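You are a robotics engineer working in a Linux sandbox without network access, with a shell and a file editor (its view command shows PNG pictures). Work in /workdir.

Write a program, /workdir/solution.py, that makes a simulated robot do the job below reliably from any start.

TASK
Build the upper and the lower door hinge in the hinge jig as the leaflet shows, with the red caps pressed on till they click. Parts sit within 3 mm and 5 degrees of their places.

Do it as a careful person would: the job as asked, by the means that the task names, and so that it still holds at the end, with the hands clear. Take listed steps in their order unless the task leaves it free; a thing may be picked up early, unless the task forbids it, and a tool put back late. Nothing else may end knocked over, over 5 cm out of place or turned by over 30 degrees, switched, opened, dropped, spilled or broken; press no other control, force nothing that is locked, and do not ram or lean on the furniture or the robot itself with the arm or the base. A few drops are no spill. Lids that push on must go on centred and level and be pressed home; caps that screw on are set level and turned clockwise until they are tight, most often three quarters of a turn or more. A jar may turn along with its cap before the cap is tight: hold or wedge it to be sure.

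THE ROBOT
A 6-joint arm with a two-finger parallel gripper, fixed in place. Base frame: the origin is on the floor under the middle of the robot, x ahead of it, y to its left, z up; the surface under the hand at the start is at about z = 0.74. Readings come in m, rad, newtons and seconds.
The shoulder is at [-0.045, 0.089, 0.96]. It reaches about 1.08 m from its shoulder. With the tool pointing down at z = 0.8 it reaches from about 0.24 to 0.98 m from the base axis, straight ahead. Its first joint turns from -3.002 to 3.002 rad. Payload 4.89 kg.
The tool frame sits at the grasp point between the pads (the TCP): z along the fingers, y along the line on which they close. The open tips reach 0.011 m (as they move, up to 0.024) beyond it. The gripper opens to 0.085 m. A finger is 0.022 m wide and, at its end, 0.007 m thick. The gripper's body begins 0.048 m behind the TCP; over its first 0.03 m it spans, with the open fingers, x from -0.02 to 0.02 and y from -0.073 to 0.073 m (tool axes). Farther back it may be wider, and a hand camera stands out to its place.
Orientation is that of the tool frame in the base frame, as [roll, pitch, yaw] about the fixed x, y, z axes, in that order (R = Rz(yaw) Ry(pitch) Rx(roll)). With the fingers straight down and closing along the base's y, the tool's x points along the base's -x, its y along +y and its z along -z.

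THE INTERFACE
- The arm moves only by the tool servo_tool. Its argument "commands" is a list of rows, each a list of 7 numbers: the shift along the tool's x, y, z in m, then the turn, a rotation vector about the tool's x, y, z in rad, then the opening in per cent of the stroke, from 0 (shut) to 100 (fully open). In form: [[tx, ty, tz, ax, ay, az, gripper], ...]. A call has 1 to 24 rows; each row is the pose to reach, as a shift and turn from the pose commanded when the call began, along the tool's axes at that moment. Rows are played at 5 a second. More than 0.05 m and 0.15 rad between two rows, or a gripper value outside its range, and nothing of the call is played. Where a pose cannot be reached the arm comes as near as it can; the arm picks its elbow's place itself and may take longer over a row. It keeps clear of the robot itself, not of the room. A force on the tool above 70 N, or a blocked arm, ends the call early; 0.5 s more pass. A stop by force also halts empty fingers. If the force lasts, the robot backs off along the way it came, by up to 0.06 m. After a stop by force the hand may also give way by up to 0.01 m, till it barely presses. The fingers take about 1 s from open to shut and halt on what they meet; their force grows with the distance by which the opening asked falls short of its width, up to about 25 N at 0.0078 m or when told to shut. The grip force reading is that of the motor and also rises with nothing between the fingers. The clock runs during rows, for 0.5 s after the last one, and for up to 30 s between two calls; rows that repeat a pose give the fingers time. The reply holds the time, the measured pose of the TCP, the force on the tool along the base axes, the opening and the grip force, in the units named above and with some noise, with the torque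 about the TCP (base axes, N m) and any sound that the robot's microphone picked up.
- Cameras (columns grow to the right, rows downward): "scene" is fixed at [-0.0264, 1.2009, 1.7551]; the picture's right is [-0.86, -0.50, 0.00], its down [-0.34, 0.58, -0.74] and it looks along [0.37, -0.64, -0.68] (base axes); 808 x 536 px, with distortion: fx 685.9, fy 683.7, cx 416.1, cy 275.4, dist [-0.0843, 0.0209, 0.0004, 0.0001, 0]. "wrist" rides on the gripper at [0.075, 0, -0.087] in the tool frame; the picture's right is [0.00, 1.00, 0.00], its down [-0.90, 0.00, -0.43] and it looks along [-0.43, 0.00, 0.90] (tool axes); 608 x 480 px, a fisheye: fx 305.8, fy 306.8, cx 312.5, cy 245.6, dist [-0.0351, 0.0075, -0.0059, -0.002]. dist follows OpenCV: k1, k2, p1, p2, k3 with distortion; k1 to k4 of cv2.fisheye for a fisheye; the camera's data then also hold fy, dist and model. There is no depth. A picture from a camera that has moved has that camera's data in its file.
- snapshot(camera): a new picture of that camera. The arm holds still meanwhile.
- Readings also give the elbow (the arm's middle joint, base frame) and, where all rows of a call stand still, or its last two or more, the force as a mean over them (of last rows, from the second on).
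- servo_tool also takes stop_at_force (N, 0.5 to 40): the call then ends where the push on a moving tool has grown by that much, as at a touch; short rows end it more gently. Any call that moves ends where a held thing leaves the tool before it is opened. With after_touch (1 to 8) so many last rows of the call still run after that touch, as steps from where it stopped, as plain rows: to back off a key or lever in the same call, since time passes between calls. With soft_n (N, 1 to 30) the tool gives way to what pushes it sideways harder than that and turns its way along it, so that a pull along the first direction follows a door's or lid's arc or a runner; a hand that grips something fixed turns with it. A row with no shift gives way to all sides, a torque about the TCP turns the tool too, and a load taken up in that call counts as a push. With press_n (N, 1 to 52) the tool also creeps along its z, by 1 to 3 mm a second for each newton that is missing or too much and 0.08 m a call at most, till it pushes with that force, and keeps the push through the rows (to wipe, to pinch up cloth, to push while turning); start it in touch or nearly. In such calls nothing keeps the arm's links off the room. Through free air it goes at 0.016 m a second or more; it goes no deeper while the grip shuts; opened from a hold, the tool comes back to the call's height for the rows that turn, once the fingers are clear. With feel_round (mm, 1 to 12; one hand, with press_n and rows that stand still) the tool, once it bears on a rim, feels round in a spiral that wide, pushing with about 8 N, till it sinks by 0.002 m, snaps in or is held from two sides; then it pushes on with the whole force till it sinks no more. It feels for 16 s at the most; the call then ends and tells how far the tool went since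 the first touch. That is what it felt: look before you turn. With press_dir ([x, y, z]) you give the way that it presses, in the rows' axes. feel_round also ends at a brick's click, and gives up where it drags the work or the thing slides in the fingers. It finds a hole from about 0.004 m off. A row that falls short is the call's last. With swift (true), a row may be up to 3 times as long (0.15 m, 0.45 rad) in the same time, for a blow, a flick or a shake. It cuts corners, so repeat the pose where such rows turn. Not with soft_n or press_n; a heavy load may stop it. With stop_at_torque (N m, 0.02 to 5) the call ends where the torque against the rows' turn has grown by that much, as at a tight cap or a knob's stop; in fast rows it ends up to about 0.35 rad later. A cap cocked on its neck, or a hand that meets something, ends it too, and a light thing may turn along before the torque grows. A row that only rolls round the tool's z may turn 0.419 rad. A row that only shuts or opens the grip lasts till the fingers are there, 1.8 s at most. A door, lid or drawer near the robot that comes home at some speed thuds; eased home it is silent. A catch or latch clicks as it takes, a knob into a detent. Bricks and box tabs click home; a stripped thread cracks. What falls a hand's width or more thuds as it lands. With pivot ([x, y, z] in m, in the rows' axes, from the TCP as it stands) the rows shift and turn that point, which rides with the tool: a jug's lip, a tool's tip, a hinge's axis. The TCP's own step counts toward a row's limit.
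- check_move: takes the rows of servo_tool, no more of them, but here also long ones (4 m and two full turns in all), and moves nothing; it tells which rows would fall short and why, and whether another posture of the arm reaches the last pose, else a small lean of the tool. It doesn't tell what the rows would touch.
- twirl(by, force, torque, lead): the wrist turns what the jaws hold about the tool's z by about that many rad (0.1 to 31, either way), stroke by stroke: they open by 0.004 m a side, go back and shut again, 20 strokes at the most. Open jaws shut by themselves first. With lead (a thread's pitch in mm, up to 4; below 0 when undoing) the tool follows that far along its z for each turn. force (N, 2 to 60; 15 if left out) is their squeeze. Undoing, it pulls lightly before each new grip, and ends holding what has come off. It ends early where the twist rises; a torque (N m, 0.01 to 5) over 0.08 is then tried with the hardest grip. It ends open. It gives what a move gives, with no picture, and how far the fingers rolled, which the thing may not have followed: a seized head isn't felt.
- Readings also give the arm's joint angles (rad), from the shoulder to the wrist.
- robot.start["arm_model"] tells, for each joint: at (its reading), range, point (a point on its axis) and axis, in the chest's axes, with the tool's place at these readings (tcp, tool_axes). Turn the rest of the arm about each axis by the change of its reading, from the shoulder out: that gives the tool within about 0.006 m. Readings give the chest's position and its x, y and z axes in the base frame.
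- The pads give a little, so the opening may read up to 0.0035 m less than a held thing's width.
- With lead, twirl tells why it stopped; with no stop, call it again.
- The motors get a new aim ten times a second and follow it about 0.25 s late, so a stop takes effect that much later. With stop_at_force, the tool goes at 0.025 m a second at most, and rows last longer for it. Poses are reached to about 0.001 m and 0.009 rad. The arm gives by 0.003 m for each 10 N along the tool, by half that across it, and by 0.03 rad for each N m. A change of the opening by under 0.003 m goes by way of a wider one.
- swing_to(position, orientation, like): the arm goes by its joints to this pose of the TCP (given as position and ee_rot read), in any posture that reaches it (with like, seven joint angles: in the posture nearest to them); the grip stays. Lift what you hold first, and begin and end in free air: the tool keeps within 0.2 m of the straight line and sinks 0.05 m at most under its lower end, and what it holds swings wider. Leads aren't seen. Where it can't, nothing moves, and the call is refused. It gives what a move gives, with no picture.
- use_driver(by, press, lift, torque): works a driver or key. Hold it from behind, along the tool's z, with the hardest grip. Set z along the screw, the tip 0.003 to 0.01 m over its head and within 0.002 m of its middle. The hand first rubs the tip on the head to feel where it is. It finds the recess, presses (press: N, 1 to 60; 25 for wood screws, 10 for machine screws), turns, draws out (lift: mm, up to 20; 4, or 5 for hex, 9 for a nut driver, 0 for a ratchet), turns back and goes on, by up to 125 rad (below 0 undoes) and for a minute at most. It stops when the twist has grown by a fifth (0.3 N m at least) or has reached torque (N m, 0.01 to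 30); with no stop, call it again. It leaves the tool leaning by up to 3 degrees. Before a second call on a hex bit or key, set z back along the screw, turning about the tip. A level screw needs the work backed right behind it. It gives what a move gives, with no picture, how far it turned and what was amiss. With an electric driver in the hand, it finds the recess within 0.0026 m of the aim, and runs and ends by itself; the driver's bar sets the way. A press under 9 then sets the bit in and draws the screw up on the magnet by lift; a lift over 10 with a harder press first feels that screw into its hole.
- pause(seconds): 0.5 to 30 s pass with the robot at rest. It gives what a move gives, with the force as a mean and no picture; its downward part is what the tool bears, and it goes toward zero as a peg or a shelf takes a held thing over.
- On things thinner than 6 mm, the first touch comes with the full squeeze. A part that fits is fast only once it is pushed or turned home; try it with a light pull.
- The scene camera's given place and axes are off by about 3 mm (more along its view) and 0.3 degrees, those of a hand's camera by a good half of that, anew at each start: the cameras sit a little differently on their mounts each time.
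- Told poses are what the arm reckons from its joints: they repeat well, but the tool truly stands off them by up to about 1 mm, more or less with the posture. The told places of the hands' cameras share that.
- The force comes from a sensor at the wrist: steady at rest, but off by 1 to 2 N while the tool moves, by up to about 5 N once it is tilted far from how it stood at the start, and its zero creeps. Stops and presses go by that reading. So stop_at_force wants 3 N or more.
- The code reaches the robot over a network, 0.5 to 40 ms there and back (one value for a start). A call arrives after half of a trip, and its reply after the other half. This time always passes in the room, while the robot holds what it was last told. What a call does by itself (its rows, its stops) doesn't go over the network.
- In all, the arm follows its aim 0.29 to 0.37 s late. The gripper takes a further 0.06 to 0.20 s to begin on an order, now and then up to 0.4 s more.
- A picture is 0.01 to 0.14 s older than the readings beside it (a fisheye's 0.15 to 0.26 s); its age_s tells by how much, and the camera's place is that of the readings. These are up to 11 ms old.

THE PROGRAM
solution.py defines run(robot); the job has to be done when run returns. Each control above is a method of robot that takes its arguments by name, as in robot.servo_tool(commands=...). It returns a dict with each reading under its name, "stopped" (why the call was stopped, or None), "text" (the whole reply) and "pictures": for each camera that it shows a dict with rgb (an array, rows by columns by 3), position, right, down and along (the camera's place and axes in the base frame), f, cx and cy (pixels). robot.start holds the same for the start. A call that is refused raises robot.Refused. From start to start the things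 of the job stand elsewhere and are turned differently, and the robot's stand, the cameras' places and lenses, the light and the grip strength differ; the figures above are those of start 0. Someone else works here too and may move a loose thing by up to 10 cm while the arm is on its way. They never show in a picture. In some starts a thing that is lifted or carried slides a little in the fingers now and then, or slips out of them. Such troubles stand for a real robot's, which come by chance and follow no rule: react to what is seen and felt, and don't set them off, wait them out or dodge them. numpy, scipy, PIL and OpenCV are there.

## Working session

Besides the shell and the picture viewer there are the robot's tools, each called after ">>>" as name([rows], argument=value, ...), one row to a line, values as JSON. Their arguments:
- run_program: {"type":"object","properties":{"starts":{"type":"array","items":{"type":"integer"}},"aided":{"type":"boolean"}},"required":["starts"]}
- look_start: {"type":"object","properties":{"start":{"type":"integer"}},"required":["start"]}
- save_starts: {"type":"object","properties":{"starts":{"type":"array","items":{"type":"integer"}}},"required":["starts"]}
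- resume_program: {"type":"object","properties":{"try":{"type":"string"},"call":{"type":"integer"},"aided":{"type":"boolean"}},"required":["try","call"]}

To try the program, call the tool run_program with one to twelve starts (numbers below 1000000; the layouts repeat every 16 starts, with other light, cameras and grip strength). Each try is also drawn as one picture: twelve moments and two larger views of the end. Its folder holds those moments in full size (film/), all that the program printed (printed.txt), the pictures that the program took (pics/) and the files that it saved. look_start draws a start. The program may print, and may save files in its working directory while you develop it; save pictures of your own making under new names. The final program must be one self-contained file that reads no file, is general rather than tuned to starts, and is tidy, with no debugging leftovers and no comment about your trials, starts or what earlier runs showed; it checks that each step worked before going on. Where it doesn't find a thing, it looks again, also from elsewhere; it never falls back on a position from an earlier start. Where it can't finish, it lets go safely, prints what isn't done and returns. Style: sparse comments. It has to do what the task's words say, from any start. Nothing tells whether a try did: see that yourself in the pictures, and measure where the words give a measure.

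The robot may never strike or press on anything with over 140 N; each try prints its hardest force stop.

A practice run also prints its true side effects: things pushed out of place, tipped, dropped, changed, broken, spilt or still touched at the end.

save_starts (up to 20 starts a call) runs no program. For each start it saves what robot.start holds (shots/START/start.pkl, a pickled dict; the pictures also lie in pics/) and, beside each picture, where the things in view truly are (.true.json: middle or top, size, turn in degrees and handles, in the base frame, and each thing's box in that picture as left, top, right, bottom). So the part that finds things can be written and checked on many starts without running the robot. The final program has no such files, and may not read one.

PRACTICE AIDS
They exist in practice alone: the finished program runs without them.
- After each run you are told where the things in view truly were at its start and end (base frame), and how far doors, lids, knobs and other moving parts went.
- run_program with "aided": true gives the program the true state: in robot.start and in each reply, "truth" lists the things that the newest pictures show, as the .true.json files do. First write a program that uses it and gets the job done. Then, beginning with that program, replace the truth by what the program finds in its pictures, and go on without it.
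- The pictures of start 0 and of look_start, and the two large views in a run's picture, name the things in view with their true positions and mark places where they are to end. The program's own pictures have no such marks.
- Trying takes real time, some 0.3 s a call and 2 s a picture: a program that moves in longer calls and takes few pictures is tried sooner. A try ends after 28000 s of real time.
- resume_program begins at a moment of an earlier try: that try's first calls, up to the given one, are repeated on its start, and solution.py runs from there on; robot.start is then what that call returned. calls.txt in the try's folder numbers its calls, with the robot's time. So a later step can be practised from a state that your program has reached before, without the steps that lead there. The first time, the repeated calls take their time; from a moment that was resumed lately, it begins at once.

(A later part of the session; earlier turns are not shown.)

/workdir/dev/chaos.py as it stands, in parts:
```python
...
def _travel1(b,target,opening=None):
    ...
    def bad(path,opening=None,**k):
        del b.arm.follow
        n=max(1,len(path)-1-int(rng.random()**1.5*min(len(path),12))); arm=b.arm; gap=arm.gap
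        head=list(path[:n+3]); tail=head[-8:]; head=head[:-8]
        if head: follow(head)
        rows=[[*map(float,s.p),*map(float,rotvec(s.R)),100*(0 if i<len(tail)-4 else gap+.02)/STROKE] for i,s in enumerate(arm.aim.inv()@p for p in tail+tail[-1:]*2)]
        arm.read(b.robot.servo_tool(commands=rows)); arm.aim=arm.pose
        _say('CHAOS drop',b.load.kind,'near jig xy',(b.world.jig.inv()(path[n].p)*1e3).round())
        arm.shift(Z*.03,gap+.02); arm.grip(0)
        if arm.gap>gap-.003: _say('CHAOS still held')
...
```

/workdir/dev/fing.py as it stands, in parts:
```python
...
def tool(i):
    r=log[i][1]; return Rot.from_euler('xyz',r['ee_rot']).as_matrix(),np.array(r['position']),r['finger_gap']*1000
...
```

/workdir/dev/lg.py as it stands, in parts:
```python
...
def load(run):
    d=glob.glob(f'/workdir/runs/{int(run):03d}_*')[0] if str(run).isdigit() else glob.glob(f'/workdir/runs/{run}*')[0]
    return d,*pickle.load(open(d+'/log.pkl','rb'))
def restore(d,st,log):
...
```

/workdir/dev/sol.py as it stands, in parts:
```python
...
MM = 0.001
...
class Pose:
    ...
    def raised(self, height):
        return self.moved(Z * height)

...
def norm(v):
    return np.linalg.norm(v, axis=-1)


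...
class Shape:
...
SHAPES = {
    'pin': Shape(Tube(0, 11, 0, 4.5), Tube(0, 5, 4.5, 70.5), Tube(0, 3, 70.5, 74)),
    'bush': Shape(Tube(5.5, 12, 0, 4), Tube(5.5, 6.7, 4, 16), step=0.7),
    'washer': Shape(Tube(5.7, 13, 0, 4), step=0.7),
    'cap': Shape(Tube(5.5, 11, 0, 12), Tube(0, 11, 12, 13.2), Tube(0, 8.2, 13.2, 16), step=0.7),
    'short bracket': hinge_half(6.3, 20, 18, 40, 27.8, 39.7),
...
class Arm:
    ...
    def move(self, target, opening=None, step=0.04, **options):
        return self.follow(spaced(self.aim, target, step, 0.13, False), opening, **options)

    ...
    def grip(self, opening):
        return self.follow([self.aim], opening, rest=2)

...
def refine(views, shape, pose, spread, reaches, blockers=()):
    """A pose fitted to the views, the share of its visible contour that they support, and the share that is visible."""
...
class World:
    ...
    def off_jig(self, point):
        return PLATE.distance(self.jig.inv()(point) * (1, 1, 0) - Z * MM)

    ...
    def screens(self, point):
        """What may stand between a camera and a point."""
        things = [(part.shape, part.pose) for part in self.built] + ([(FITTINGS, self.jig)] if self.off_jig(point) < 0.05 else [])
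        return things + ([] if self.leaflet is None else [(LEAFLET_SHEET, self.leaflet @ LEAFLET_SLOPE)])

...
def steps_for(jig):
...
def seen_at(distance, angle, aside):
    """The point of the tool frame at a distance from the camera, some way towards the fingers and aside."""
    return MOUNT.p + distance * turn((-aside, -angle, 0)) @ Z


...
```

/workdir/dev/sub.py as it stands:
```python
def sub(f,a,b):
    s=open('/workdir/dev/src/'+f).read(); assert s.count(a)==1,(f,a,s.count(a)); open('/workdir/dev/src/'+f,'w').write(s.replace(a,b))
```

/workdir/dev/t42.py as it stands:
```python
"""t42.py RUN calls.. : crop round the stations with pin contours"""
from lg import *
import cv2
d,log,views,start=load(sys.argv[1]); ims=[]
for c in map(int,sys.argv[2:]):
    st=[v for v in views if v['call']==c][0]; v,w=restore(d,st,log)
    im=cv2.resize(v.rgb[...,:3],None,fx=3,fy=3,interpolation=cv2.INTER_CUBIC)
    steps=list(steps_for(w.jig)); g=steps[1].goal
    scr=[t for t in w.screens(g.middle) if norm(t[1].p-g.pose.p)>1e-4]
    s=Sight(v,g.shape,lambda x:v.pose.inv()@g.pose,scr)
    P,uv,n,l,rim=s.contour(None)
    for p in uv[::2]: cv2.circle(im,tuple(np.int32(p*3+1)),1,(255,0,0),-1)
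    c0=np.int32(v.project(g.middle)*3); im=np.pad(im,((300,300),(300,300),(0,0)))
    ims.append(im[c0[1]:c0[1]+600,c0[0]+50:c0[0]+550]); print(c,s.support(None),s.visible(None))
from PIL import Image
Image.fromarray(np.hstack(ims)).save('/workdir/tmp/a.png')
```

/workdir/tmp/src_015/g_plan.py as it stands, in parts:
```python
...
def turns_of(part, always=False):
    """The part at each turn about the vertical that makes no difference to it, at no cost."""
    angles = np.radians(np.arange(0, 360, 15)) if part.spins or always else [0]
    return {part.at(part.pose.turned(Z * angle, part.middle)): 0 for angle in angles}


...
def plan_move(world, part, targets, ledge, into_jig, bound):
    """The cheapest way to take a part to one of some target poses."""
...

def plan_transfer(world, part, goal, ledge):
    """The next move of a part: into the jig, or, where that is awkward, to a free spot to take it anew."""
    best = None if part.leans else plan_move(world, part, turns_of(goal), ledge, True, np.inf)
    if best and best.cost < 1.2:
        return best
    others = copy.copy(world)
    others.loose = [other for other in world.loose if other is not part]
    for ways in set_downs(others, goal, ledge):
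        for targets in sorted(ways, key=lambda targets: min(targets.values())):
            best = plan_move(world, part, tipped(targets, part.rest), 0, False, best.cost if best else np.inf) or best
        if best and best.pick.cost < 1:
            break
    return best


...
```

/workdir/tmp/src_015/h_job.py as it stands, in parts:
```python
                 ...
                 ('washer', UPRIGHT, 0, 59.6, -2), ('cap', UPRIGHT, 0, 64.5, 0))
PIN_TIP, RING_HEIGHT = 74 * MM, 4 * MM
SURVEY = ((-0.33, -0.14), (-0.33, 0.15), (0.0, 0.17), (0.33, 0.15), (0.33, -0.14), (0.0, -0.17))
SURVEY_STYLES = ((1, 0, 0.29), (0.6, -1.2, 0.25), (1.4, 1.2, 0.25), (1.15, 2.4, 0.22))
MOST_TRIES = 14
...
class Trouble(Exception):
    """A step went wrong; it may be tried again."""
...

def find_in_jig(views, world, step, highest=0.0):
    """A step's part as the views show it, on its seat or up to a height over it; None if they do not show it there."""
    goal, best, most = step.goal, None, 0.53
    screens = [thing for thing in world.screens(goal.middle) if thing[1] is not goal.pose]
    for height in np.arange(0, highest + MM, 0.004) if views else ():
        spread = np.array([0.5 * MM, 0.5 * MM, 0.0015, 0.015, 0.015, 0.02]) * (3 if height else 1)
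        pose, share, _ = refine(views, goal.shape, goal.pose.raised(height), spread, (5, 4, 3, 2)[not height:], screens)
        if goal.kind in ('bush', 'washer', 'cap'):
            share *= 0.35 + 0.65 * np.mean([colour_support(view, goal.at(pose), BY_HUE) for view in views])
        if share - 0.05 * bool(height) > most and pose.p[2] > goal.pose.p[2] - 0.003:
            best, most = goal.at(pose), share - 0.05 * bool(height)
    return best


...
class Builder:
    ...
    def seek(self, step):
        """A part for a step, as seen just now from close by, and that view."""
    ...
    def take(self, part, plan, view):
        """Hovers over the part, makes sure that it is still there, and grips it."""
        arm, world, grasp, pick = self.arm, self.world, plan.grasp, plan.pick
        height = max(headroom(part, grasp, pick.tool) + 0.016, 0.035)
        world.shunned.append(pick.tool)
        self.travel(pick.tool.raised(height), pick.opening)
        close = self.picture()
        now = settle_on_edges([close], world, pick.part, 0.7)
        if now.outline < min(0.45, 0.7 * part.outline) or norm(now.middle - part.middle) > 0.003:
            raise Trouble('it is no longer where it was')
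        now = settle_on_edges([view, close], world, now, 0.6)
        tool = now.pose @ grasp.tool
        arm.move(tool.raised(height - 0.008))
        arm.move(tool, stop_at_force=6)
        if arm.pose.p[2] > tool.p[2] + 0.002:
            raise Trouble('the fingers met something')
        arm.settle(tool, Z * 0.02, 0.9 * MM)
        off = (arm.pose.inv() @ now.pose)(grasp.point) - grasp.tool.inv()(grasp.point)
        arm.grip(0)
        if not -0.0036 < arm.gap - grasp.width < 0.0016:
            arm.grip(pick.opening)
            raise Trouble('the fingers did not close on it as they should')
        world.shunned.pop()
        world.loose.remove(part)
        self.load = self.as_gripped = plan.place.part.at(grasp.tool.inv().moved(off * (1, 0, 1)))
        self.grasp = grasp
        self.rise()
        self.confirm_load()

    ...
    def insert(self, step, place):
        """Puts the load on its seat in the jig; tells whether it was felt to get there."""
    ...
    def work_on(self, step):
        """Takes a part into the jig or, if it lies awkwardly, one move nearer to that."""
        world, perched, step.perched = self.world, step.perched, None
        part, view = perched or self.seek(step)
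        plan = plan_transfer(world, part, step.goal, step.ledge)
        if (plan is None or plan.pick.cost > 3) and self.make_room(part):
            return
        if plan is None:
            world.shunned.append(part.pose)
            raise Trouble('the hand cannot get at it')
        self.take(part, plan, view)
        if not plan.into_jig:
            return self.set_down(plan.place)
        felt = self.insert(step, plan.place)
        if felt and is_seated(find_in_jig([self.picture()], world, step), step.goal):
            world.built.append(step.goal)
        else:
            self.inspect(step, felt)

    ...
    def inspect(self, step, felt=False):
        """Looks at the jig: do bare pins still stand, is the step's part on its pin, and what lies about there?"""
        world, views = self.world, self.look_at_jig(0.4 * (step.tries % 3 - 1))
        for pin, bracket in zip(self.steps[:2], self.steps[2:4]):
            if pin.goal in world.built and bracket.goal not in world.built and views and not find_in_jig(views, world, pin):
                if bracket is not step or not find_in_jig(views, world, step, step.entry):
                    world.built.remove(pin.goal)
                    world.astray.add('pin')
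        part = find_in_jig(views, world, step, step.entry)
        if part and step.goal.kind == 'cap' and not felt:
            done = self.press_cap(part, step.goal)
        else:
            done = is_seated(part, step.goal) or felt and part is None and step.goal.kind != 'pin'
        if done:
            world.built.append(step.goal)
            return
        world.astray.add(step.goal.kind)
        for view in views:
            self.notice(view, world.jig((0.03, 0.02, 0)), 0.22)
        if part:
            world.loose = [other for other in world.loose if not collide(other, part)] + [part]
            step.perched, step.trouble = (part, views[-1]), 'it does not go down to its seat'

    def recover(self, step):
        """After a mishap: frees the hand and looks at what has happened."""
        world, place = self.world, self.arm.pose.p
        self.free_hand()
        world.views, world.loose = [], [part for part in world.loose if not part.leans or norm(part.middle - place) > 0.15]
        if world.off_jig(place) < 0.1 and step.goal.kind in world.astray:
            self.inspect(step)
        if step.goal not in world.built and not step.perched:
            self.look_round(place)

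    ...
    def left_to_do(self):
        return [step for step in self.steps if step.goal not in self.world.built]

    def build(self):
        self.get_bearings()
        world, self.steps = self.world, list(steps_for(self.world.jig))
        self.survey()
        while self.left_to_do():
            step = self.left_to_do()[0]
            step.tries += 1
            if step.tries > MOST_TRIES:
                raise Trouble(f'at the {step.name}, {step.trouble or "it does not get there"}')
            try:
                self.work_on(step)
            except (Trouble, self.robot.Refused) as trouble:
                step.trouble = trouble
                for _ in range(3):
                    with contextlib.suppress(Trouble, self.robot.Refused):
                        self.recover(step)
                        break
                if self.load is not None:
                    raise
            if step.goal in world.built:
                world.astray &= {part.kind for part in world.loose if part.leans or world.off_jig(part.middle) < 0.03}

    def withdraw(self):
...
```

View /workdir/tmp/a.png

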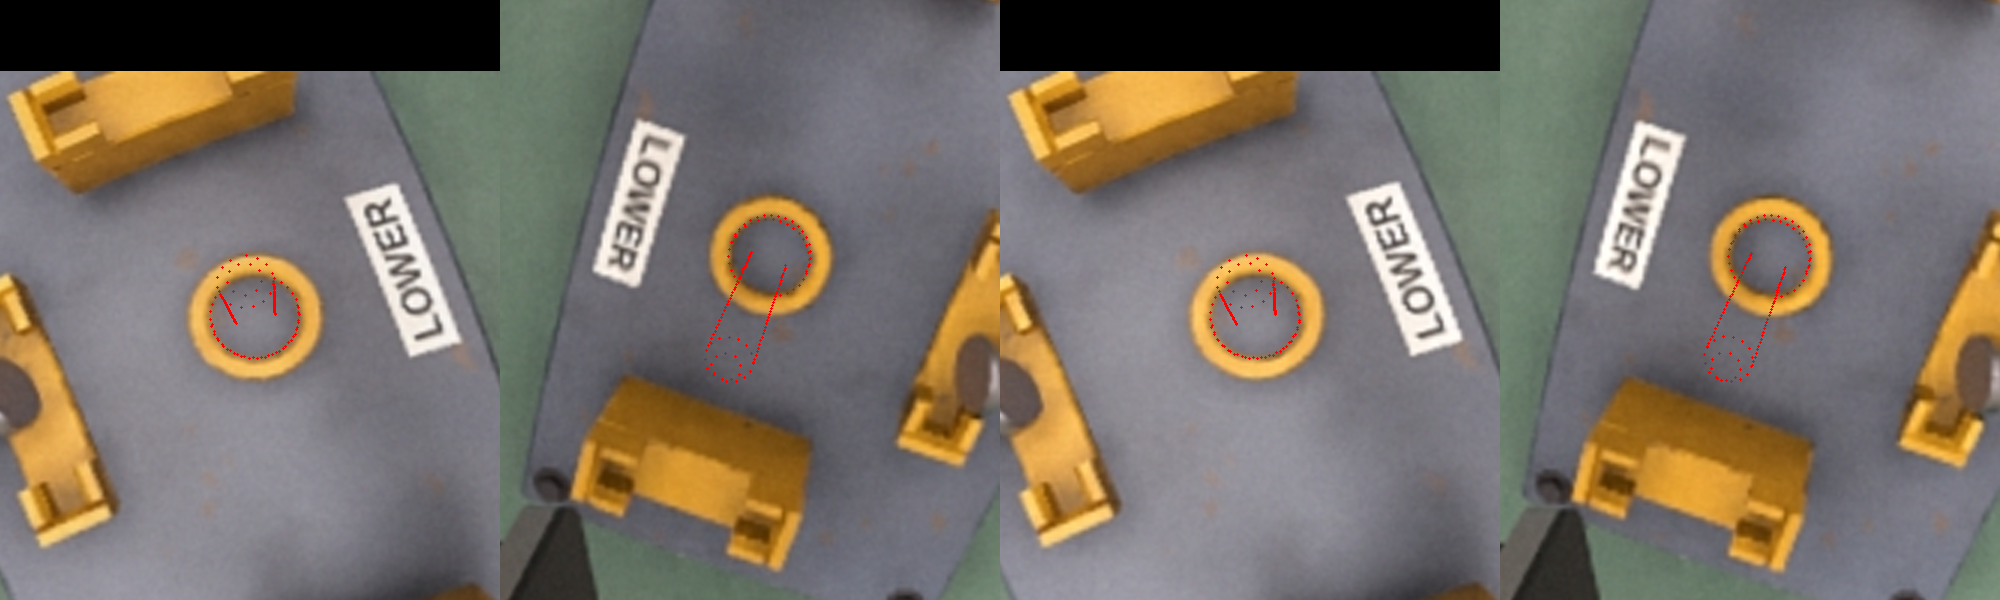

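```bash
cd /workdir/dev; cat > t43.py <<'E'
"""pin presence: whole shape against shank only, over logged views"""
from lg import *
import collections
SH=Shape(*SHAPES['pin'].solids[1:]); rows=[]
for run in sorted(glob.glob('/workdir/runs/01[056]_*')+glob.glob('/workdir/runs/009_*')):
    d,log,views,start=load(run.split('/')[-1])
    for st in views:
        W=st['world']
        if not W or st['cam']!='wrist' or st['by'] not in('look_at','work_on') or len(W['built'])>6 or not W['board']: continue
        jig=Pose(*W['jig']); cam=(Pose(*st['tool'])@Pose(*st['mount']))
        tgt=jig((0.015,0.015,0.03)); 
        if st['by']=='look_at' and norm(Pose(*st['tool'])(seen_at(.21,.15,0))-tgt)>0.004: continue
        v,w=restore(d,st,log); steps=list(steps_for(w.jig)); T=log[st['call']-1][2].get('truth',[])
        for k in (0,1):
            g=steps[k].goal
            if st['by']=='work_on' and norm((v.tool.p-g.middle)[:2])>.08: continue
            here=any(t['name']=='hinge pin' and norm(np.array(t['centre'])-g.middle)<.004 for t in T)
            scr=[t for t in w.screens(g.middle) if norm(t[1].p-g.pose.p)>1e-4]
            if st['by']=='work_on': scr=scr+[(steps[len(w.built)].goal.shape,steps[len(w.built)].goal.pose)]*(len(w.built)>1)
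            sp=np.array([0.5*MM,0.5*MM,0.0015,0.015,0.015,0.02])
            pose,a,_=refine([v],g.shape,g.pose,sp,(4,3,2),scr)
            _,b,seen=refine([v],SH,pose,sp,(),scr)
            _,c,_=refine([v],SH,g.pose,sp,(4,3,2),scr)
            way=v.pose.p-g.middle; ob=np.degrees(np.arctan2(norm(way[:2]),way[2]))
            rows.append((d[-12:],st['call'],st['by'],len(w.built),k,here,a,b,c,seen,ob))
pickle.dump(rows,open('../tmp/t43.pkl','wb'))
for by in('look_at','work_on'):
  for here in (True,False):
    R=[r for r in rows if r[2]==by and r[5]==here]
    if not R: continue
    A=np.array([r[6:] for r in R]); print(by,here,len(R))
    for n,col in zip(('whole','shank','shankfit','seen','obl'),A.T): print('   ',n,np.percentile(col,(0,2,10,50,90,98,100)).round(2))
    for r in sorted(R,key=lambda r:r[7]*(1 if here else -1))[:5]: print('      ',r[:6],np.round(r[6:],2))
E
python t43.py
```

```text
look_at True 178
    whole [0.57 0.59 0.64 0.74 0.84 0.85 0.86]
    shank [0.55 0.59 0.64 0.74 0.86 0.88 0.9 ]
    shankfit [0.56 0.61 0.66 0.76 0.87 0.88 0.89]
    seen [0.73 0.73 0.74 0.98 1.   1.   1.  ]
    obl [ 6.11  6.29  6.99 18.74 29.31 29.98 30.24]
       ('/010_start68', 334, 'look_at', 2, 1, True) [0.73 0.55 0.71 1.   8.27]
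       ('/010_start70', 288, 'look_at', 6, 1, True) [0.57 0.55 0.57 0.96 6.8 ]
       ('/010_start70', 306, 'look_at', 6, 1, True) [0.6  0.56 0.56 0.95 7.19]
       ('/010_start68', 151, 'look_at', 2, 1, True) [0.76 0.58 0.77 1.   6.49]
       ('/010_start68', 495, 'look_at', 2, 1, True) [0.75 0.59 0.76 1.   6.39]
look_at False 50
    whole [0.21 0.27 0.39 0.48 0.59 0.62 0.63]
    shank [0.08 0.1  0.14 0.21 0.34 0.53 0.53]
    shankfit [0.11 0.11 0.16 0.22 0.4  0.51 0.56]
    seen [0.75 0.75 1.   1.   1.   1.   1.  ]
    obl [ 6.35  6.48  6.72 18.17 28.62 29.19 29.44]
       ('016_start110', 140, 'look_at', 3, 1, False) [0.57 0.53 0.49 1.   7.24]
       ('/010_start76', 92, 'look_at', 1, 1, False) [0.57 0.53 0.56 1.   7.59]
       ('016_start103', 173, 'look_at', 6, 1, False) [0.5  0.51 0.51 0.96 6.75]
       ('016_start105', 184, 'look_at', 6, 1, False) [0.47 0.47 0.47 0.96 6.67]
       ('016_start103', 136, 'look_at', 5, 1, False) [0.38 0.46 0.45 1.   7.03]
work_on True 213
    whole [0.   0.54 0.6  0.73 0.83 0.88 0.89]
    shank [0.   0.56 0.63 0.74 0.84 0.87 0.9 ]
    shankfit [0.   0.55 0.63 0.74 0.87 0.89 0.91]
    seen [0.   0.46 0.72 0.94 1.   1.   1.  ]
    obl [ 1.4   3.69 10.77 24.22 36.86 57.52 58.61]
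       ('016_start106', 200, 'work_on', 6, 0, True) [ 0.    0.    0.    0.   15.47]
       ('/010_start70', 245, 'work_on', 3, 1, True) [ 0.51  0.51  0.52  0.94 14.12]
       ('/010_start76', 295, 'work_on', 5, 1, True) [ 0.54  0.55  0.55  0.77 24.27]
       ('016_start104', 126, 'work_on', 3, 1, True) [ 0.56  0.55  0.55  0.94 14.8 ]
       ('/015_start92', 114, 'work_on', 5, 1, True) [ 0.54  0.55  0.55  0.74 24.33]
work_on False 5
    whole [0.17 0.18 0.21 0.28 0.63 0.69 0.7 ]
    shank [0.19 0.2  0.24 0.3  0.61 0.68 0.7 ]
    shankfit [0.2  0.2  0.24 0.3  0.61 0.68 0.7 ]
    seen [0.75 0.75 0.76 0.94 1.   1.   1.  ]
    obl [ 1.57  2.59  6.68 16.81 24.32 24.43 24.45]
       ('016_start103', 108, 'work_on', 3, 1, False) [0.7  0.7  0.7  1.   1.57]
       ('/010_start76', 88, 'work_on', 1, 1, False) [ 0.52  0.48  0.47  1.   16.81]
       ('016_start103', 157, 'work_on', 5, 1, False) [ 0.28  0.3   0.3   0.77 24.11]
       ('016_start105', 168, 'work_on', 5, 1, False) [ 0.26  0.3   0.3   0.75 24.45]
       ('016_start105', 137, 'work_on', 3, 1, False) [ 0.17  0.19  0.2   0.94 14.36]
```

```bash
cd /workdir/dev; cat > /tmp/q.py <<'E'
import pickle,numpy as np
rows=pickle.load(open('/workdir/tmp/t43.pkl','rb'))
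for by in('look_at','work_on'):
  for here in (True,False):
    R=[r for r in rows if r[2]==by and r[5]==here and r[10]>12.5]
    A=np.array([r[6:] for r in R]); print(by,here,len(R))
    for n,col in zip(('whole','shank','shankfit','seen','obl'),A.T): print('   ',n,np.percentile(col,(0,2,10,50,90,98,100)).round(2))
    for r in sorted(R,key=lambda r:r[8]*(1 if here else -1))[:3]: print('      ',r[:6],np.round(r[6:],2))
print([ (r[3],r[4],round(r[10])) for r in rows if r[2]=='work_on' and r[10]<12.5])
E
python /tmp/q.py; grep -v '^\s*$' ../runs/010_start76/printed.txt | cut -c1-200 | sed -n '30,38p'; python t42.py 010_start76 88 90 92
```

```text
look_at True 140
    whole [0.58 0.6  0.65 0.74 0.84 0.86 0.86]
    shank [0.61 0.63 0.67 0.74 0.86 0.89 0.9 ]
    shankfit [0.61 0.63 0.67 0.76 0.87 0.88 0.89]
    seen [0.73 0.73 0.74 0.89 1.   1.   1.  ]
    obl [14.27 14.4  14.68 22.22 29.39 30.04 30.24]
       ('/016_start97', 120, 'look_at', 4, 0, True) [ 0.61  0.61  0.61  0.94 14.39]
       ('/010_start66', 135, 'look_at', 4, 0, True) [ 0.63  0.63  0.63  0.93 14.57]
       ('/010_start76', 311, 'look_at', 6, 1, True) [ 0.68  0.63  0.63  0.77 22.42]
look_at False 31
    whole [0.21 0.25 0.3  0.45 0.52 0.55 0.56]
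    shank [0.08 0.09 0.13 0.19 0.28 0.31 0.32]
    shankfit [0.11 0.11 0.14 0.2  0.3  0.34 0.4 ]
    seen [0.75 0.75 1.   1.   1.   1.   1.  ]
    obl [14.44 14.56 14.88 22.36 28.98 29.29 29.44]
       ('/010_start76', 90, 'look_at', 1, 1, False) [ 0.44  0.32  0.4   1.   20.83]
       ('/010_start76', 35, 'look_at', 0, 0, False) [ 0.56  0.28  0.31  1.   14.88]
       ('016_start103', 87, 'look_at', 3, 1, False) [ 0.48  0.28  0.3   1.   21.85]
work_on True 162
    whole [0.   0.54 0.59 0.71 0.82 0.85 0.87]
    shank [0.   0.55 0.61 0.73 0.82 0.87 0.9 ]
    shankfit [0.   0.55 0.61 0.73 0.87 0.9  0.91]
    seen [0.   0.46 0.48 0.93 1.   1.   1.  ]
    obl [13.06 14.05 14.92 24.53 37.21 57.67 58.61]
       ('016_start106', 200, 'work_on', 6, 0, True) [ 0.    0.    0.    0.   15.47]
       ('/010_start70', 245, 'work_on', 3, 1, True) [ 0.51  0.51  0.52  0.94 14.12]
       ('016_start104', 126, 'work_on', 3, 1, True) [ 0.56  0.55  0.55  0.94 14.8 ]
work_on False 4
    whole [0.17 0.18 0.2  0.27 0.45 0.5  0.52]
    shank [0.19 0.2  0.23 0.3  0.43 0.47 0.48]
    shankfit [0.2  0.2  0.23 0.3  0.42 0.46 0.47]
    seen [0.75 0.75 0.76 0.86 0.98 1.   1.  ]
    obl [14.36 14.5  15.09 20.46 24.35 24.43 24.45]
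       ('/010_start76', 88, 'work_on', 1, 1, False) [ 0.52  0.48  0.47  1.   16.81]
       ('016_start103', 157, 'work_on', 5, 1, False) [ 0.28  0.3   0.3   0.77 24.11]
       ('016_start105', 168, 'work_on', 5, 1, False) [ 0.26  0.3   0.3   0.75 24.45]
[(2, 0, 11), (3, 1, 4), (2, 0, 11), (3, 1, 4), (2, 0, 11), (3, 1, 6), (6, 0, 11), (2, 0, 11), (3, 1, 3), (2, 0, 11), (3, 1, 4), (6, 0, 11), (2, 0, 11), (3, 1, 5), (6, 0, 12), (2, 0, 11), (3, 1, 4), (2, 0, 11), (3, 1, 4), (2, 0, 11), (1, 1, 11), (2, 0, 8), (6, 0, 11), (2, 0, 10), (2, 0, 11), (2, 0, 11), (3, 1, 4), (2, 0, 11), (2, 0, 12), (2, 0, 11), (3, 1, 1), (2, 0, 10), (6, 0, 11), (2, 0, 11), (2, 0, 11), (2, 0, 12), (6, 0, 11), (2, 0, 11), (2, 0, 12), (2, 0, 12), (2, 0, 11), (3, 1, 2), (6, 0, 10), (2, 0, 12), (6, 0, 11), (2, 0, 10), (2, 0, 10), (2, 0, 11), (2, 0, 11), (3, 1, 4), (6, 0, 12), (6, 0, 10)]
[ 73   158s] seek pin/1 (321.7,549.5,748.0) y-15.1 t95.4 q0.70 ERR [0.3 0.5 0. ] tilt -0 <3.6s>
[ 79   172s] take plan c2.52 w10 pick (290.6,557.8,765.9) y165.2 t134.8 o24 jig (601.0,154.8,821.4) y179.8 t129.8 gap 9.9 
[ 82   179s] in hand [-5.5  0.   4.5] -8.0deg q0.67 ERR [-3.8 -0.1  6.1] tilt -6
[ 85   183s] lower short -2.2 off [0.2 0.1] f[ 1.1 -0.3  0.4] 
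[ 88   186s] find_in_jig pin lower: None ERR [ 27.9  -0.9 -26.1] tilt 90 
[ 92   194s] find_in_jig pin upper: [-0.2 -0.3 -0.8] seated ERR [-0.5  0.1 -0. ] tilt -0 
[ 92   194s] find_in_jig pin lower: None ERR [ 27.9  -0.9 -26.1] tilt 90 
[ 92   194s] inspect perched False <8.4s>
[ 92   194s] work_on NOT YET <13.1s>
88 (np.float64(0.5173214462805683), np.float64(279.6449310929237)) 1.0
90 (np.float64(0.41728840753607366), np.float64(264.3209728949601)) 1.0
92 (np.float64(0.42183974853018424), np.float64(239.86757618249078)) 1.0
```

View /workdir/tmp/a.png

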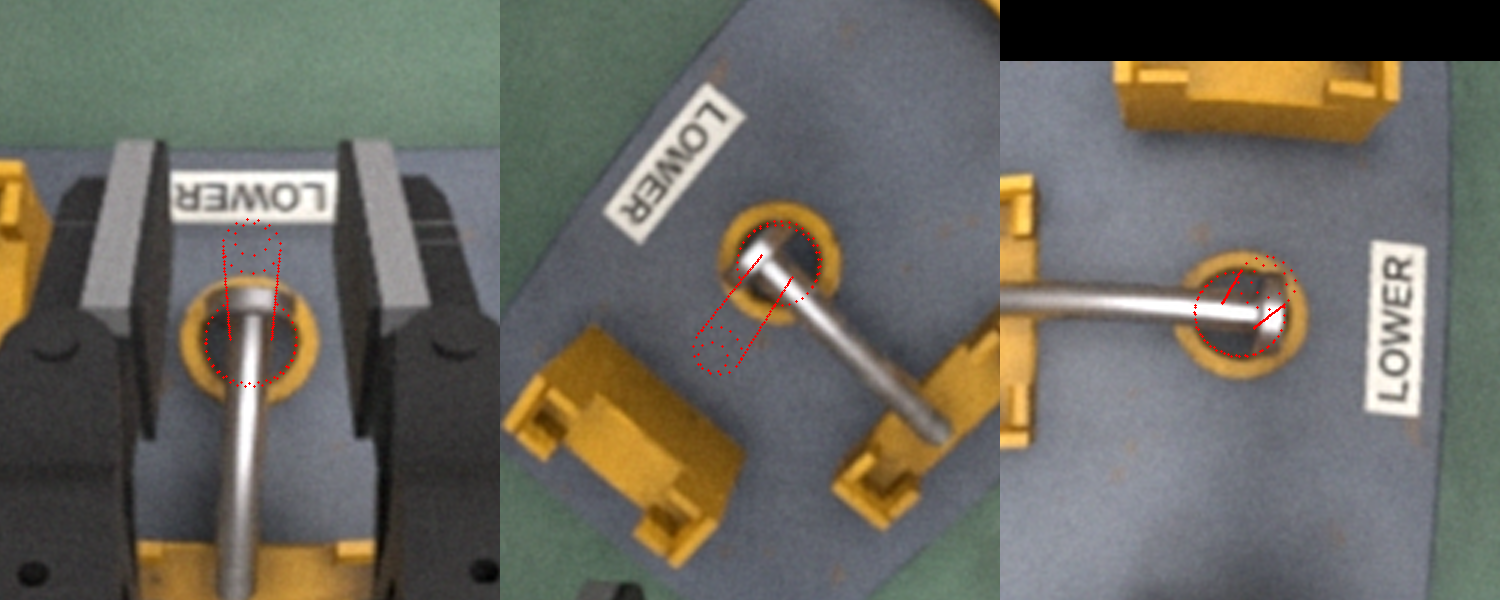

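```bash
cd /workdir/dev; cat > /tmp/e1.py <<'E'
import sys; sys.path.insert(0,'/workdir/dev')
from sub import sub
H='h_job.py'; G='g_plan.py'
sub(H,"""PIN_TIP, RING_HEIGHT = 74 * MM, 4 * MM
""","""PIN_TIP, RING_HEIGHT = 74 * MM, 4 * MM
SHANK = Shape(*SHAPES['pin'].solids[1:])
""")
sub(H,'''def find_in_jig(views, world, step, highest=0.0):
    """A step's part as the views show it, on its seat or up to a height over it; None if they do not show it there."""
    goal, best, most = step.goal, None, 0.53
''','''def slanting(views, part):
    return [view for view in views if norm((view.pose.p - part.middle)[:2]) > 0.22 * (view.pose.p - part.middle)[2]]


def find_in_jig(views, world, step, highest=0.0):
    """A step's part as the views show it, on its seat or up to a height over it; None if they do not show it there."""
    goal, best, most = step.goal, None, 0.53
    # An empty ring looks like a pin's head, so a pin is told by its shank, seen from aside.
    shape, views = (SHANK, slanting(views, goal)) if goal.kind == 'pin' else (goal.shape, views)
''')
sub(H,"refine(views, goal.shape, goal.pose.raised(height)","refine(views, shape, goal.pose.raised(height)")
sub(H,"""            if pin.goal in world.built and bracket.goal not in world.built and views and not find_in_jig(views, world, pin):
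""","""            bare = pin.goal in world.built and bracket.goal not in world.built
            if bare and slanting(views, pin.goal) and not find_in_jig(views, world, pin):
""")
sub(H,"""        if world.off_jig(place) < 0.1 and step.goal.kind in world.astray:""","""        if step.goal.kind in world.astray and (world.off_jig(place) < 0.1 or step.tries > 3):""")
sub(H,'''        """Takes a part into the jig or, if it lies awkwardly, one move nearer to that."""
        world, perched, step.perched = self.world, step.perched, None
        part, view = perched or self.seek(step)
        plan = plan_transfer(world, part, step.goal, step.ledge)
''','''        """Takes a part into the jig or, if it lies awkwardly, one move nearer to that. Strays are first taken off the jig."""
        world, perched, step.perched = self.world, step.perched, None
        strays = {part.kind for part in world.loose if world.off_jig(part.middle) < 0 and not perched} - {step.goal.kind}
        job = next((later for later in self.left_to_do() if later.goal.kind in strays and step.tries < 6), step)
        part, view = perched or self.seek(job)
        plan = plan_transfer(world, part, job.goal, job.ledge, job is step)
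''')
sub(G,'''def plan_transfer(world, part, goal, ledge):
    """The next move of a part: into the jig, or, where that is awkward, to a free spot to take it anew."""
    best = None if part.leans else plan_move(world, part, turns_of(goal), ledge, True, np.inf)
''','''def plan_transfer(world, part, goal, ledge, due=True):
    """The next move of a part: into the jig, or, where that is awkward or not yet due, to a free spot to take it anew."""
    best = plan_move(world, part, turns_of(goal), ledge, True, np.inf) if due and not part.leans else None
''')
E
cat sub.py; python /tmp/e1.py; python build.py; for s in 97 98 104 106 107 110; do python cs.py 016_start$s 2>&1 | cut -c1-190 | head -0; done; cat cs.py
```

```text
def sub(f,a,b):
    s=open('/workdir/dev/src/'+f).read(); assert s.count(a)==1,(f,a,s.count(a)); open('/workdir/dev/src/'+f,'w').write(s.replace(a,b))
"""cs.py RUN [starts]: compact story of drops and recoveries"""
import sys,glob,re
for d in sorted(glob.glob(f'/workdir/runs/{int(sys.argv[1]):03d}_*'),key=lambda d:int(d.split('start')[-1])):
    if len(sys.argv)>2 and d.split('start')[-1] not in sys.argv[2:]: continue
    L=[l.rstrip() for l in open(d+'/printed.txt') if l.strip()]; print('##',d[-11:],L[-2][:90],L[-1]); cur=None; odd=False
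    for l in L:
        m=re.match(r'\[ *(\d+) +(\d+)s\] *(.*)',l)
        if not m: continue
        c,t,x=m[1],m[2],m[3]
        if x.startswith('CHAOS drop') or x.startswith('TROUBLE') and cur is None:
            if cur: print(cur[:600])
            cur=f'  {c}: '+(re.sub(r'near jig xy|CHAOS |\.| +',' ',x) if x[0]=='C' else x[8:60]); cur=re.sub(r'(?<=\S) +',' ',cur)
        elif cur is None: continue
        elif x.startswith('TROUBLE') and ('slipped' not in x or not cur.endswith(']')): cur+=f' !{c}:'+' '.join(x.split()[3:])[-22:]
        elif x.startswith('seek'):
            e=re.search(r'ERR \[(.*?)\] tilt (-?\d+)',x); err=max(abs(float(v)) for v in e[1].split()) if e else 0
            cur+=f" seek{c}/{x.split('/')[1][0]}"+(f'(e{err:.0f},t{e[2]})' if e and(err>2.5 or abs(int(e[2]))>4) else '')
        elif x.startswith('take'): cur+=' spot' if 'SPOT' in x else ' jig'
        elif x.startswith('survey'): cur+=' S'
        elif x.startswith('inspect perched True'): cur+=' PERCHED'
        elif x.startswith(('make_room','plan_transfer','STOP','REFUSED')): cur+=' '+x[:13]
        elif 'DONE' in x: print(cur[:600],'OK',c); cur=None
    if cur: print(cur[:600])
```

```bash
cd /workdir/dev; python cs.py 16 97 98 104 106 107 110 | cut -c1-420
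```

```text
## 016_start97 Both hinges are built. [328   634s] cpu 95 rss 256
  114: drop bush [-46 140 86 ] seek126/0 jig OK 139
  174: in take it is no longer where it was seek181/0 jig OK 196
  236: drop washer [-218 -0 61 ] seek244/0 jig OK 257
  267: drop washer [ 67 1 115 ] seek279/0 jig OK 292
## 016_start98 Both hinges are built. [418   818s] cpu 153 rss 277
  113: drop bush [ 67 1 122 ] seek125/2 spot seek139/0 jig OK 152
  179: drop long leaf [124 28 138 ] seek191/0 jig OK 206
  230: in confirm_load it slipped from the fingers seek241/2 spot seek257/2 spot seek271/1 jig OK 284
  293: drop washer [-257 15 61 ] seek302/0 jig OK 315
  341: drop cap [-68 0 116 ] seek353/0 jig OK 366
  372: in take the fingers met something seek383/2 spot seek399/2 jig OK 413
## 16_start104 Both hinges are built. [344   676s] cpu 107 rss 272
  46: drop pin [ 42 70 162 ] seek64/1 spot seek78/1 jig OK 93
  261: drop cap [-67 0 115 ] seek275/0 jig OK 288
  312: drop cap [ -36 -157 117 ] seek326/0 jig OK 339
## 16_start106 Both hinges are built. [402   781s] cpu 159 rss 290
  61: drop short bracket [ -13 -109 112 ] seek73/0 jig OK 87
  146: drop short leaf [ 8 -69 142 ] seek158/1 spot seek172/1 spot seek186/3 jig OK 200
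  226: drop bush [-123 -21 128 ] seek239/1 jig OK 252
  272: in confirm_load it slipped from the fingers seek283/2 spot seek298/1 jig OK 312
  322: drop washer [-67 -0 115 ] seek335/0(e1,t180) jig OK 348
## 16_start107 Both hinges are built. [596  1212s] cpu 279 rss 346
  94: drop bush [-206 -59 120 ] seek107/0 jig OK 120
  143: in take the fingers did not close on it as they shou S seek163/1 spot seek177/2 spot seek191/0 jig OK 204
  230: drop long leaf [203 110 85 ] seek243/L spot seek259/0 jig OK 274
  282: in take the fingers did not close on it as they shou seek289/1 jig
  296: drop bush [-197 -39 74 ] seek309/1(e12,t-67) !311:no longer where it was seek318/L spot seek333/0 !339:e on it as they should seek346/0 STOP stopped  !353:e on it as they should seek360/2 spot seek376/1 jig OK 391
  412: in take the fingers did not close on it as they shou S seek431/0 spot seek445/2 spot seek459/1 jig OK 473
  498: drop washer [ 35 -73 115 ] seek511/0(e0,t180) jig STOP stopped  !518:ipped from the fingers seek530/0(e0,t180) !536:e on it as they should seek547/0(e0,t180) jig OK 561
## 16_start110 Both hinges are built. [493  1095s] cpu 329 rss 306
  29: in confirm_load it slipped from the fingers seek40/0 jig OK 53
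  61: in confirm_load it slipped from the fingers seek72/1 jig OK 87
  96: drop short bracket [-25 153 112 ] seek109/0 jig OK 123
  134: drop long bracket [ 68 33 134 ] seek147/1 spot seek163/1 jig OK 179
  219: drop bush [ -37 -102 86 ] seek232/0 jig OK 245
  276: drop long leaf [149 55 139 ] seek288/L spot seek303/0 jig OK 317
  372: drop washer [ 22 -111 88 ] seek385/0 jig OK 398
  407: drop cap [-138 95 63 ] seek421/0 jig OK 435
  445: drop cap [ 19 55 116 ] seek459/1 spot seek474/2 jig OK 488
```

```bash
cd /workdir/dev; grep -v '^\s*$' ../runs/016_start107/printed.txt | cut -c1-190 | awk -F'[][ ]+' '($2>=120 && $2<=165) || ($2>=274 && $2<=292)|| ($2>=400 && $2<=432)'; python lg.py 016_start107 136 146 .05; python lg.py 016_start107 276 285 .05;  python lg.py 016_start107 406 416 .05
```

```text
[120   233s] find_in_jig bush upper: [-0.1  0.  -0.8] seated ERR [-0.   0.9 -0.2] tilt -0 
[120   233s] work_on === DONE bush of the upper hinge 
[134   249s] find_board [(620.6,485.6,740.6) y-90.5 t0.0, 0.9998] 
[134   249s] find_leaflet [(806.3,262.2,740.6) y-89.5 t0.0, 0.9633] 
[134   249s] survey bush/1 bush/1 bush/0 cap/0 cap/0 longlea/0 shortle/0 washer/0 washer/0 <11.0s>
[137   266s] seek bush/1 (514.0,444.9,748.4) y-180.0 t180.0 q0.75 ERR [-2.   1.1  4.6] tilt -136 <12.3s>
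[143   282s] TROUBLE in take the fingers did not close on it as they should
[149   294s] look_round  
[149   294s] recover RECOVERED 
[161   317s] find_board [(623.0,488.2,740.6) y-89.4 t0.0, 0.9515] 
[161   317s] find_leaflet [(803.1,267.7,740.6) y-88.6 t0.0, 0.5877] 
[161   317s] survey bush/1 bush/1 bush/1 cap/0 cap/0 longlea/0 shortle/0 washer/0 washer/0 <5.0s>
[163   324s] seek bush/1 (555.8,406.3,758.2) y90.5 t180.0 q0.70 ERR [ 0.2  0.7 -0.2] tilt 0 <5.6s>
[274   606s] find_in_jig leaf lower: [ 0.5  0.1 -0.4] seated ERR [ 0.6 -0.3 -0.1] tilt -0 yaw -1 
[274   606s] work_on === DONE leaf of the lower hinge <17.6s>
[276   610s] seek bush/1 (514.7,446.4,748.6) y-180.0 t180.0 q0.68 ERR [-1.7 -0.4  4.4] tilt -138 
[282   619s] TROUBLE in take the fingers did not close on it as they should
[287   627s] look_round  
[287   627s] recover RECOVERED 
[289   633s] seek bush/1 (555.9,459.0,758.3) y90.5 t180.0 q0.64 ERR [ 0.1  0.  -0.3] tilt 0 
[403   854s] find_board [(620.7,484.1,740.6) y-90.8 t0.0, 0.9670] 
[403   854s] find_leaflet [(803.0,265.5,740.6) y-88.3 t0.0, 0.6766] 
[403   854s] survey bush/0 cap/0 cap/0 washer/0 washer/0 <3.1s>
[405   859s] seek bush/0 (393.7,417.2,748.3) y-0.0 t0.0 q0.81 ERR [ 1.3 -0.2 -0.3] tilt -0 <3.3s>
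[412   873s] TROUBLE in take the fingers did not close on it as they should
[417   881s] look_round  
[417   881s] recover RECOVERED 
[429   900s] find_board [(622.0,485.4,740.6) y-89.7 t0.0, 0.9539] 
[429   900s] find_leaflet [(804.8,268.7,740.6) y-89.1 t0.0, 0.9252] 
[429   900s] survey bush/0 cap/0 cap/0 washer/0 washer/0 <4.6s>
[431   907s] seek bush/0 (402.7,420.9,748.3) y0.0 t0.0 q0.80 ERR [ 1.3  0.1 -0.3] tilt -0 <5.0s>
136 t266 rows4  [459.  520.2 859.4] [ 1.798e+02  1.000e-01 -9.840e+01] f [0.3, -0.6, -0.3] gap 85.3  
137 snap look_at | 
138 t275 rows17  [503.  444.9 803.9] [179.6 -37.4  -0.2] f [0.3, 0.7, 0.4] gap 38.5  
139 snap take | flanged bush [512 446 753] y24 t44
140 t276 rows2  [503.  444.7 795.6] [-1.80e+02 -3.78e+01  1.00e-01] f [0.5, 0.6, 0.1] gap 38.5  
141 t278 rows2 {'stop_at_force': 6} [502.5 445.7 768.5] [-1.80e+02 -3.78e+01  1.00e-01] f [0.5, 0.5, 0.3] gap 38.5  
142 t280 rows3  [501.4 445.9 770.5] [-179.8  -37.4    0. ] f [-2.7, 1.0, 4.5] gap 14.0  
143 t282 rows3  [501.3 445.9 770.6] [-179.9  -37.3    0. ] f [1.0, 0.8, 0.2] gap 38.0  
144 t284 rows6  [502.6 445.5 869. ] [-179.9  -37.3    0. ] f [0.5, 0.6, -0.2] gap 38.0  
145 t286 rows7  [451.8 445.6 902.2] [-1.798e+02  0.000e+00  1.000e-01] f [0.3, -0.9, 0.0] gap 85.3  
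146 snap look_at | 
276 snap look_at | 
277 t612 rows5  [514.3 446.3 812.7] [ 179.9   -0.2 -164.9] f [0.8, -1.1, 0.3] gap 38.5  
278 snap take | flanged bush [513 446 753] y23 t42; flanged bush [556 459 758] y-90 t180
279 t613 rows2  [515.2 445.5 804.5] [ 179.9   -0.2 -164.9] f [1.0, -1.1, 0.5] gap 38.5  
280 t615 rows2 {'stop_at_force': 6} [515.1 445.9 777.4] [ 179.9   -0.2 -164.9] f [1.3, -1.5, 0.7] gap 38.5  
281 t617 rows3  [514.6 446.1 778.4] [-1.799e+02 -1.000e-01 -1.649e+02] f [1.6, -3.1, 3.1] gap 13.3  
282 t619 rows3  [514.9 445.9 777.7] [-1.799e+02 -1.000e-01 -1.649e+02] f [1.0, -1.3, 0.5] gap 37.7  
283 t621 rows6  [514.5 445.8 868.3] [-1.799e+02 -1.000e-01 -1.649e+02] f [0.8, -1.1, 0.1] gap 37.7  
284 t622 rows4  [563.3 458.8 902.5] [-1.799e+02 -1.000e-01 -1.649e+02] f [0.9, -1.2, 0.4] gap 84.8  
285 snap look_at | flanged bush [556 459 758] y-90 t180
406 t864 rows18  [379.5 426.  810.3] [-170.9   32.7 -162.9] f [1.2, 0.7, 0.3] gap 28.1  
407 t866 rows4  [378.7 417.  806.5] [-179.7   37.3 -179.7] f [1.3, 1.3, 0.6] gap 28.1  
408 snap take | flanged bush [395 417 748] y49 t0
409 t867 rows2  [378.8 417.  797.8] [ 179.9   37.7 -179.9] f [0.9, 1.0, 0.7] gap 28.1  
410 t869 rows2 {'stop_at_force': 6} [378.6 417.1 771.5] [ 179.9   37.7 -179.9] f [1.1, 1.1, 0.7] gap 28.1  
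411 t871 rows3  [378.3 417.  772.1] [ 179.9   37.8 -179.9] f [0.6, 1.0, 2.9] gap 0.0  
412 t873 rows3  [378.3 417.1 771. ] [-179.7   37.4 -179.7] f [1.2, 0.9, 0.3] gap 28.1  
413 t875 rows6  [378.3 416.9 871.3] [-179.7   37.4 -179.7] f [1.3, 0.8, 0.0] gap 28.1  
414 t877 rows7  [428.9 417.6 902.3] [179.7  -0.2 179.8] f [0.9, -0.1, 0.2] gap 84.8  
415 snap look_at | flanged bush [404 421 748] y50 t0
416 t881 rows19  [348.6 456.8 902.2] [-179.9    0.   -53.9] f [0.8, -0.7, 0.5] gap 84.8  
```

```bash
cd /workdir/dev; cat > /tmp/e2.py <<'E'
import sys; sys.path.insert(0,'/workdir/dev')
from sub import sub
H='h_job.py'
sub(H,"""        arm.move(tool.raised(height - 0.008))
        arm.move(tool, stop_at_force=6)
        if arm.pose.p[2] > tool.p[2] + 0.002:
            raise Trouble('the fingers met something')
""","""        arm.move(tool.raised(height - 0.008))
        arm.move(tool, stop_at_force=6)
        if arm.pose.p[2] > tool.p[2] + 0.002:
            world.astray.add(part.kind)
            raise Trouble('the fingers met something')
""")
sub(H,"""            arm.grip(pick.opening)
            raise Trouble('the fingers did not""","""            arm.grip(pick.opening)
            world.astray.add(part.kind)
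            raise Trouble('the fingers did not""")
sub(H,"""                world.astray &= {part.kind for part in world.loose if part.leans or world.off_jig(part.middle) < 0.03}
""","""                in_order = [part.kind for part in world.loose if not part.leans and world.off_jig(part.middle) > 0.03]
                needed = [later.goal.kind for later in self.left_to_do()]
                world.astray = {kind for kind in world.astray if in_order.count(kind) < needed.count(kind)}
""")
E
python /tmp/e2.py
cat > chaos2.py <<'E'
_P_DROP=0.75
_todo0=Builder.left_to_do
def _todo1(b):
    if len(b.world.built)>=4: raise SystemError('BRACKETS DONE')
    return _todo0(b)
Builder.left_to_do=_todo1
E
sed -i 's/n=max(1,len(path)-1-int(rng.random()\*\*1.5\*min(len(path),12)))/n=max(1,len(path)-1-int(rng.random()**_BIAS*min(len(path),12)))/; s/^_P_DROP=.*/_P_DROP=0.3; _BIAS=1.5/' chaos.py; sed -i 's/^_P_DROP=.*/_P_DROP=0.75; _BIAS=2.5/' chaos2.py; python build.py spy.py chaos.py chaos2.py
```

```text
(no output)
```

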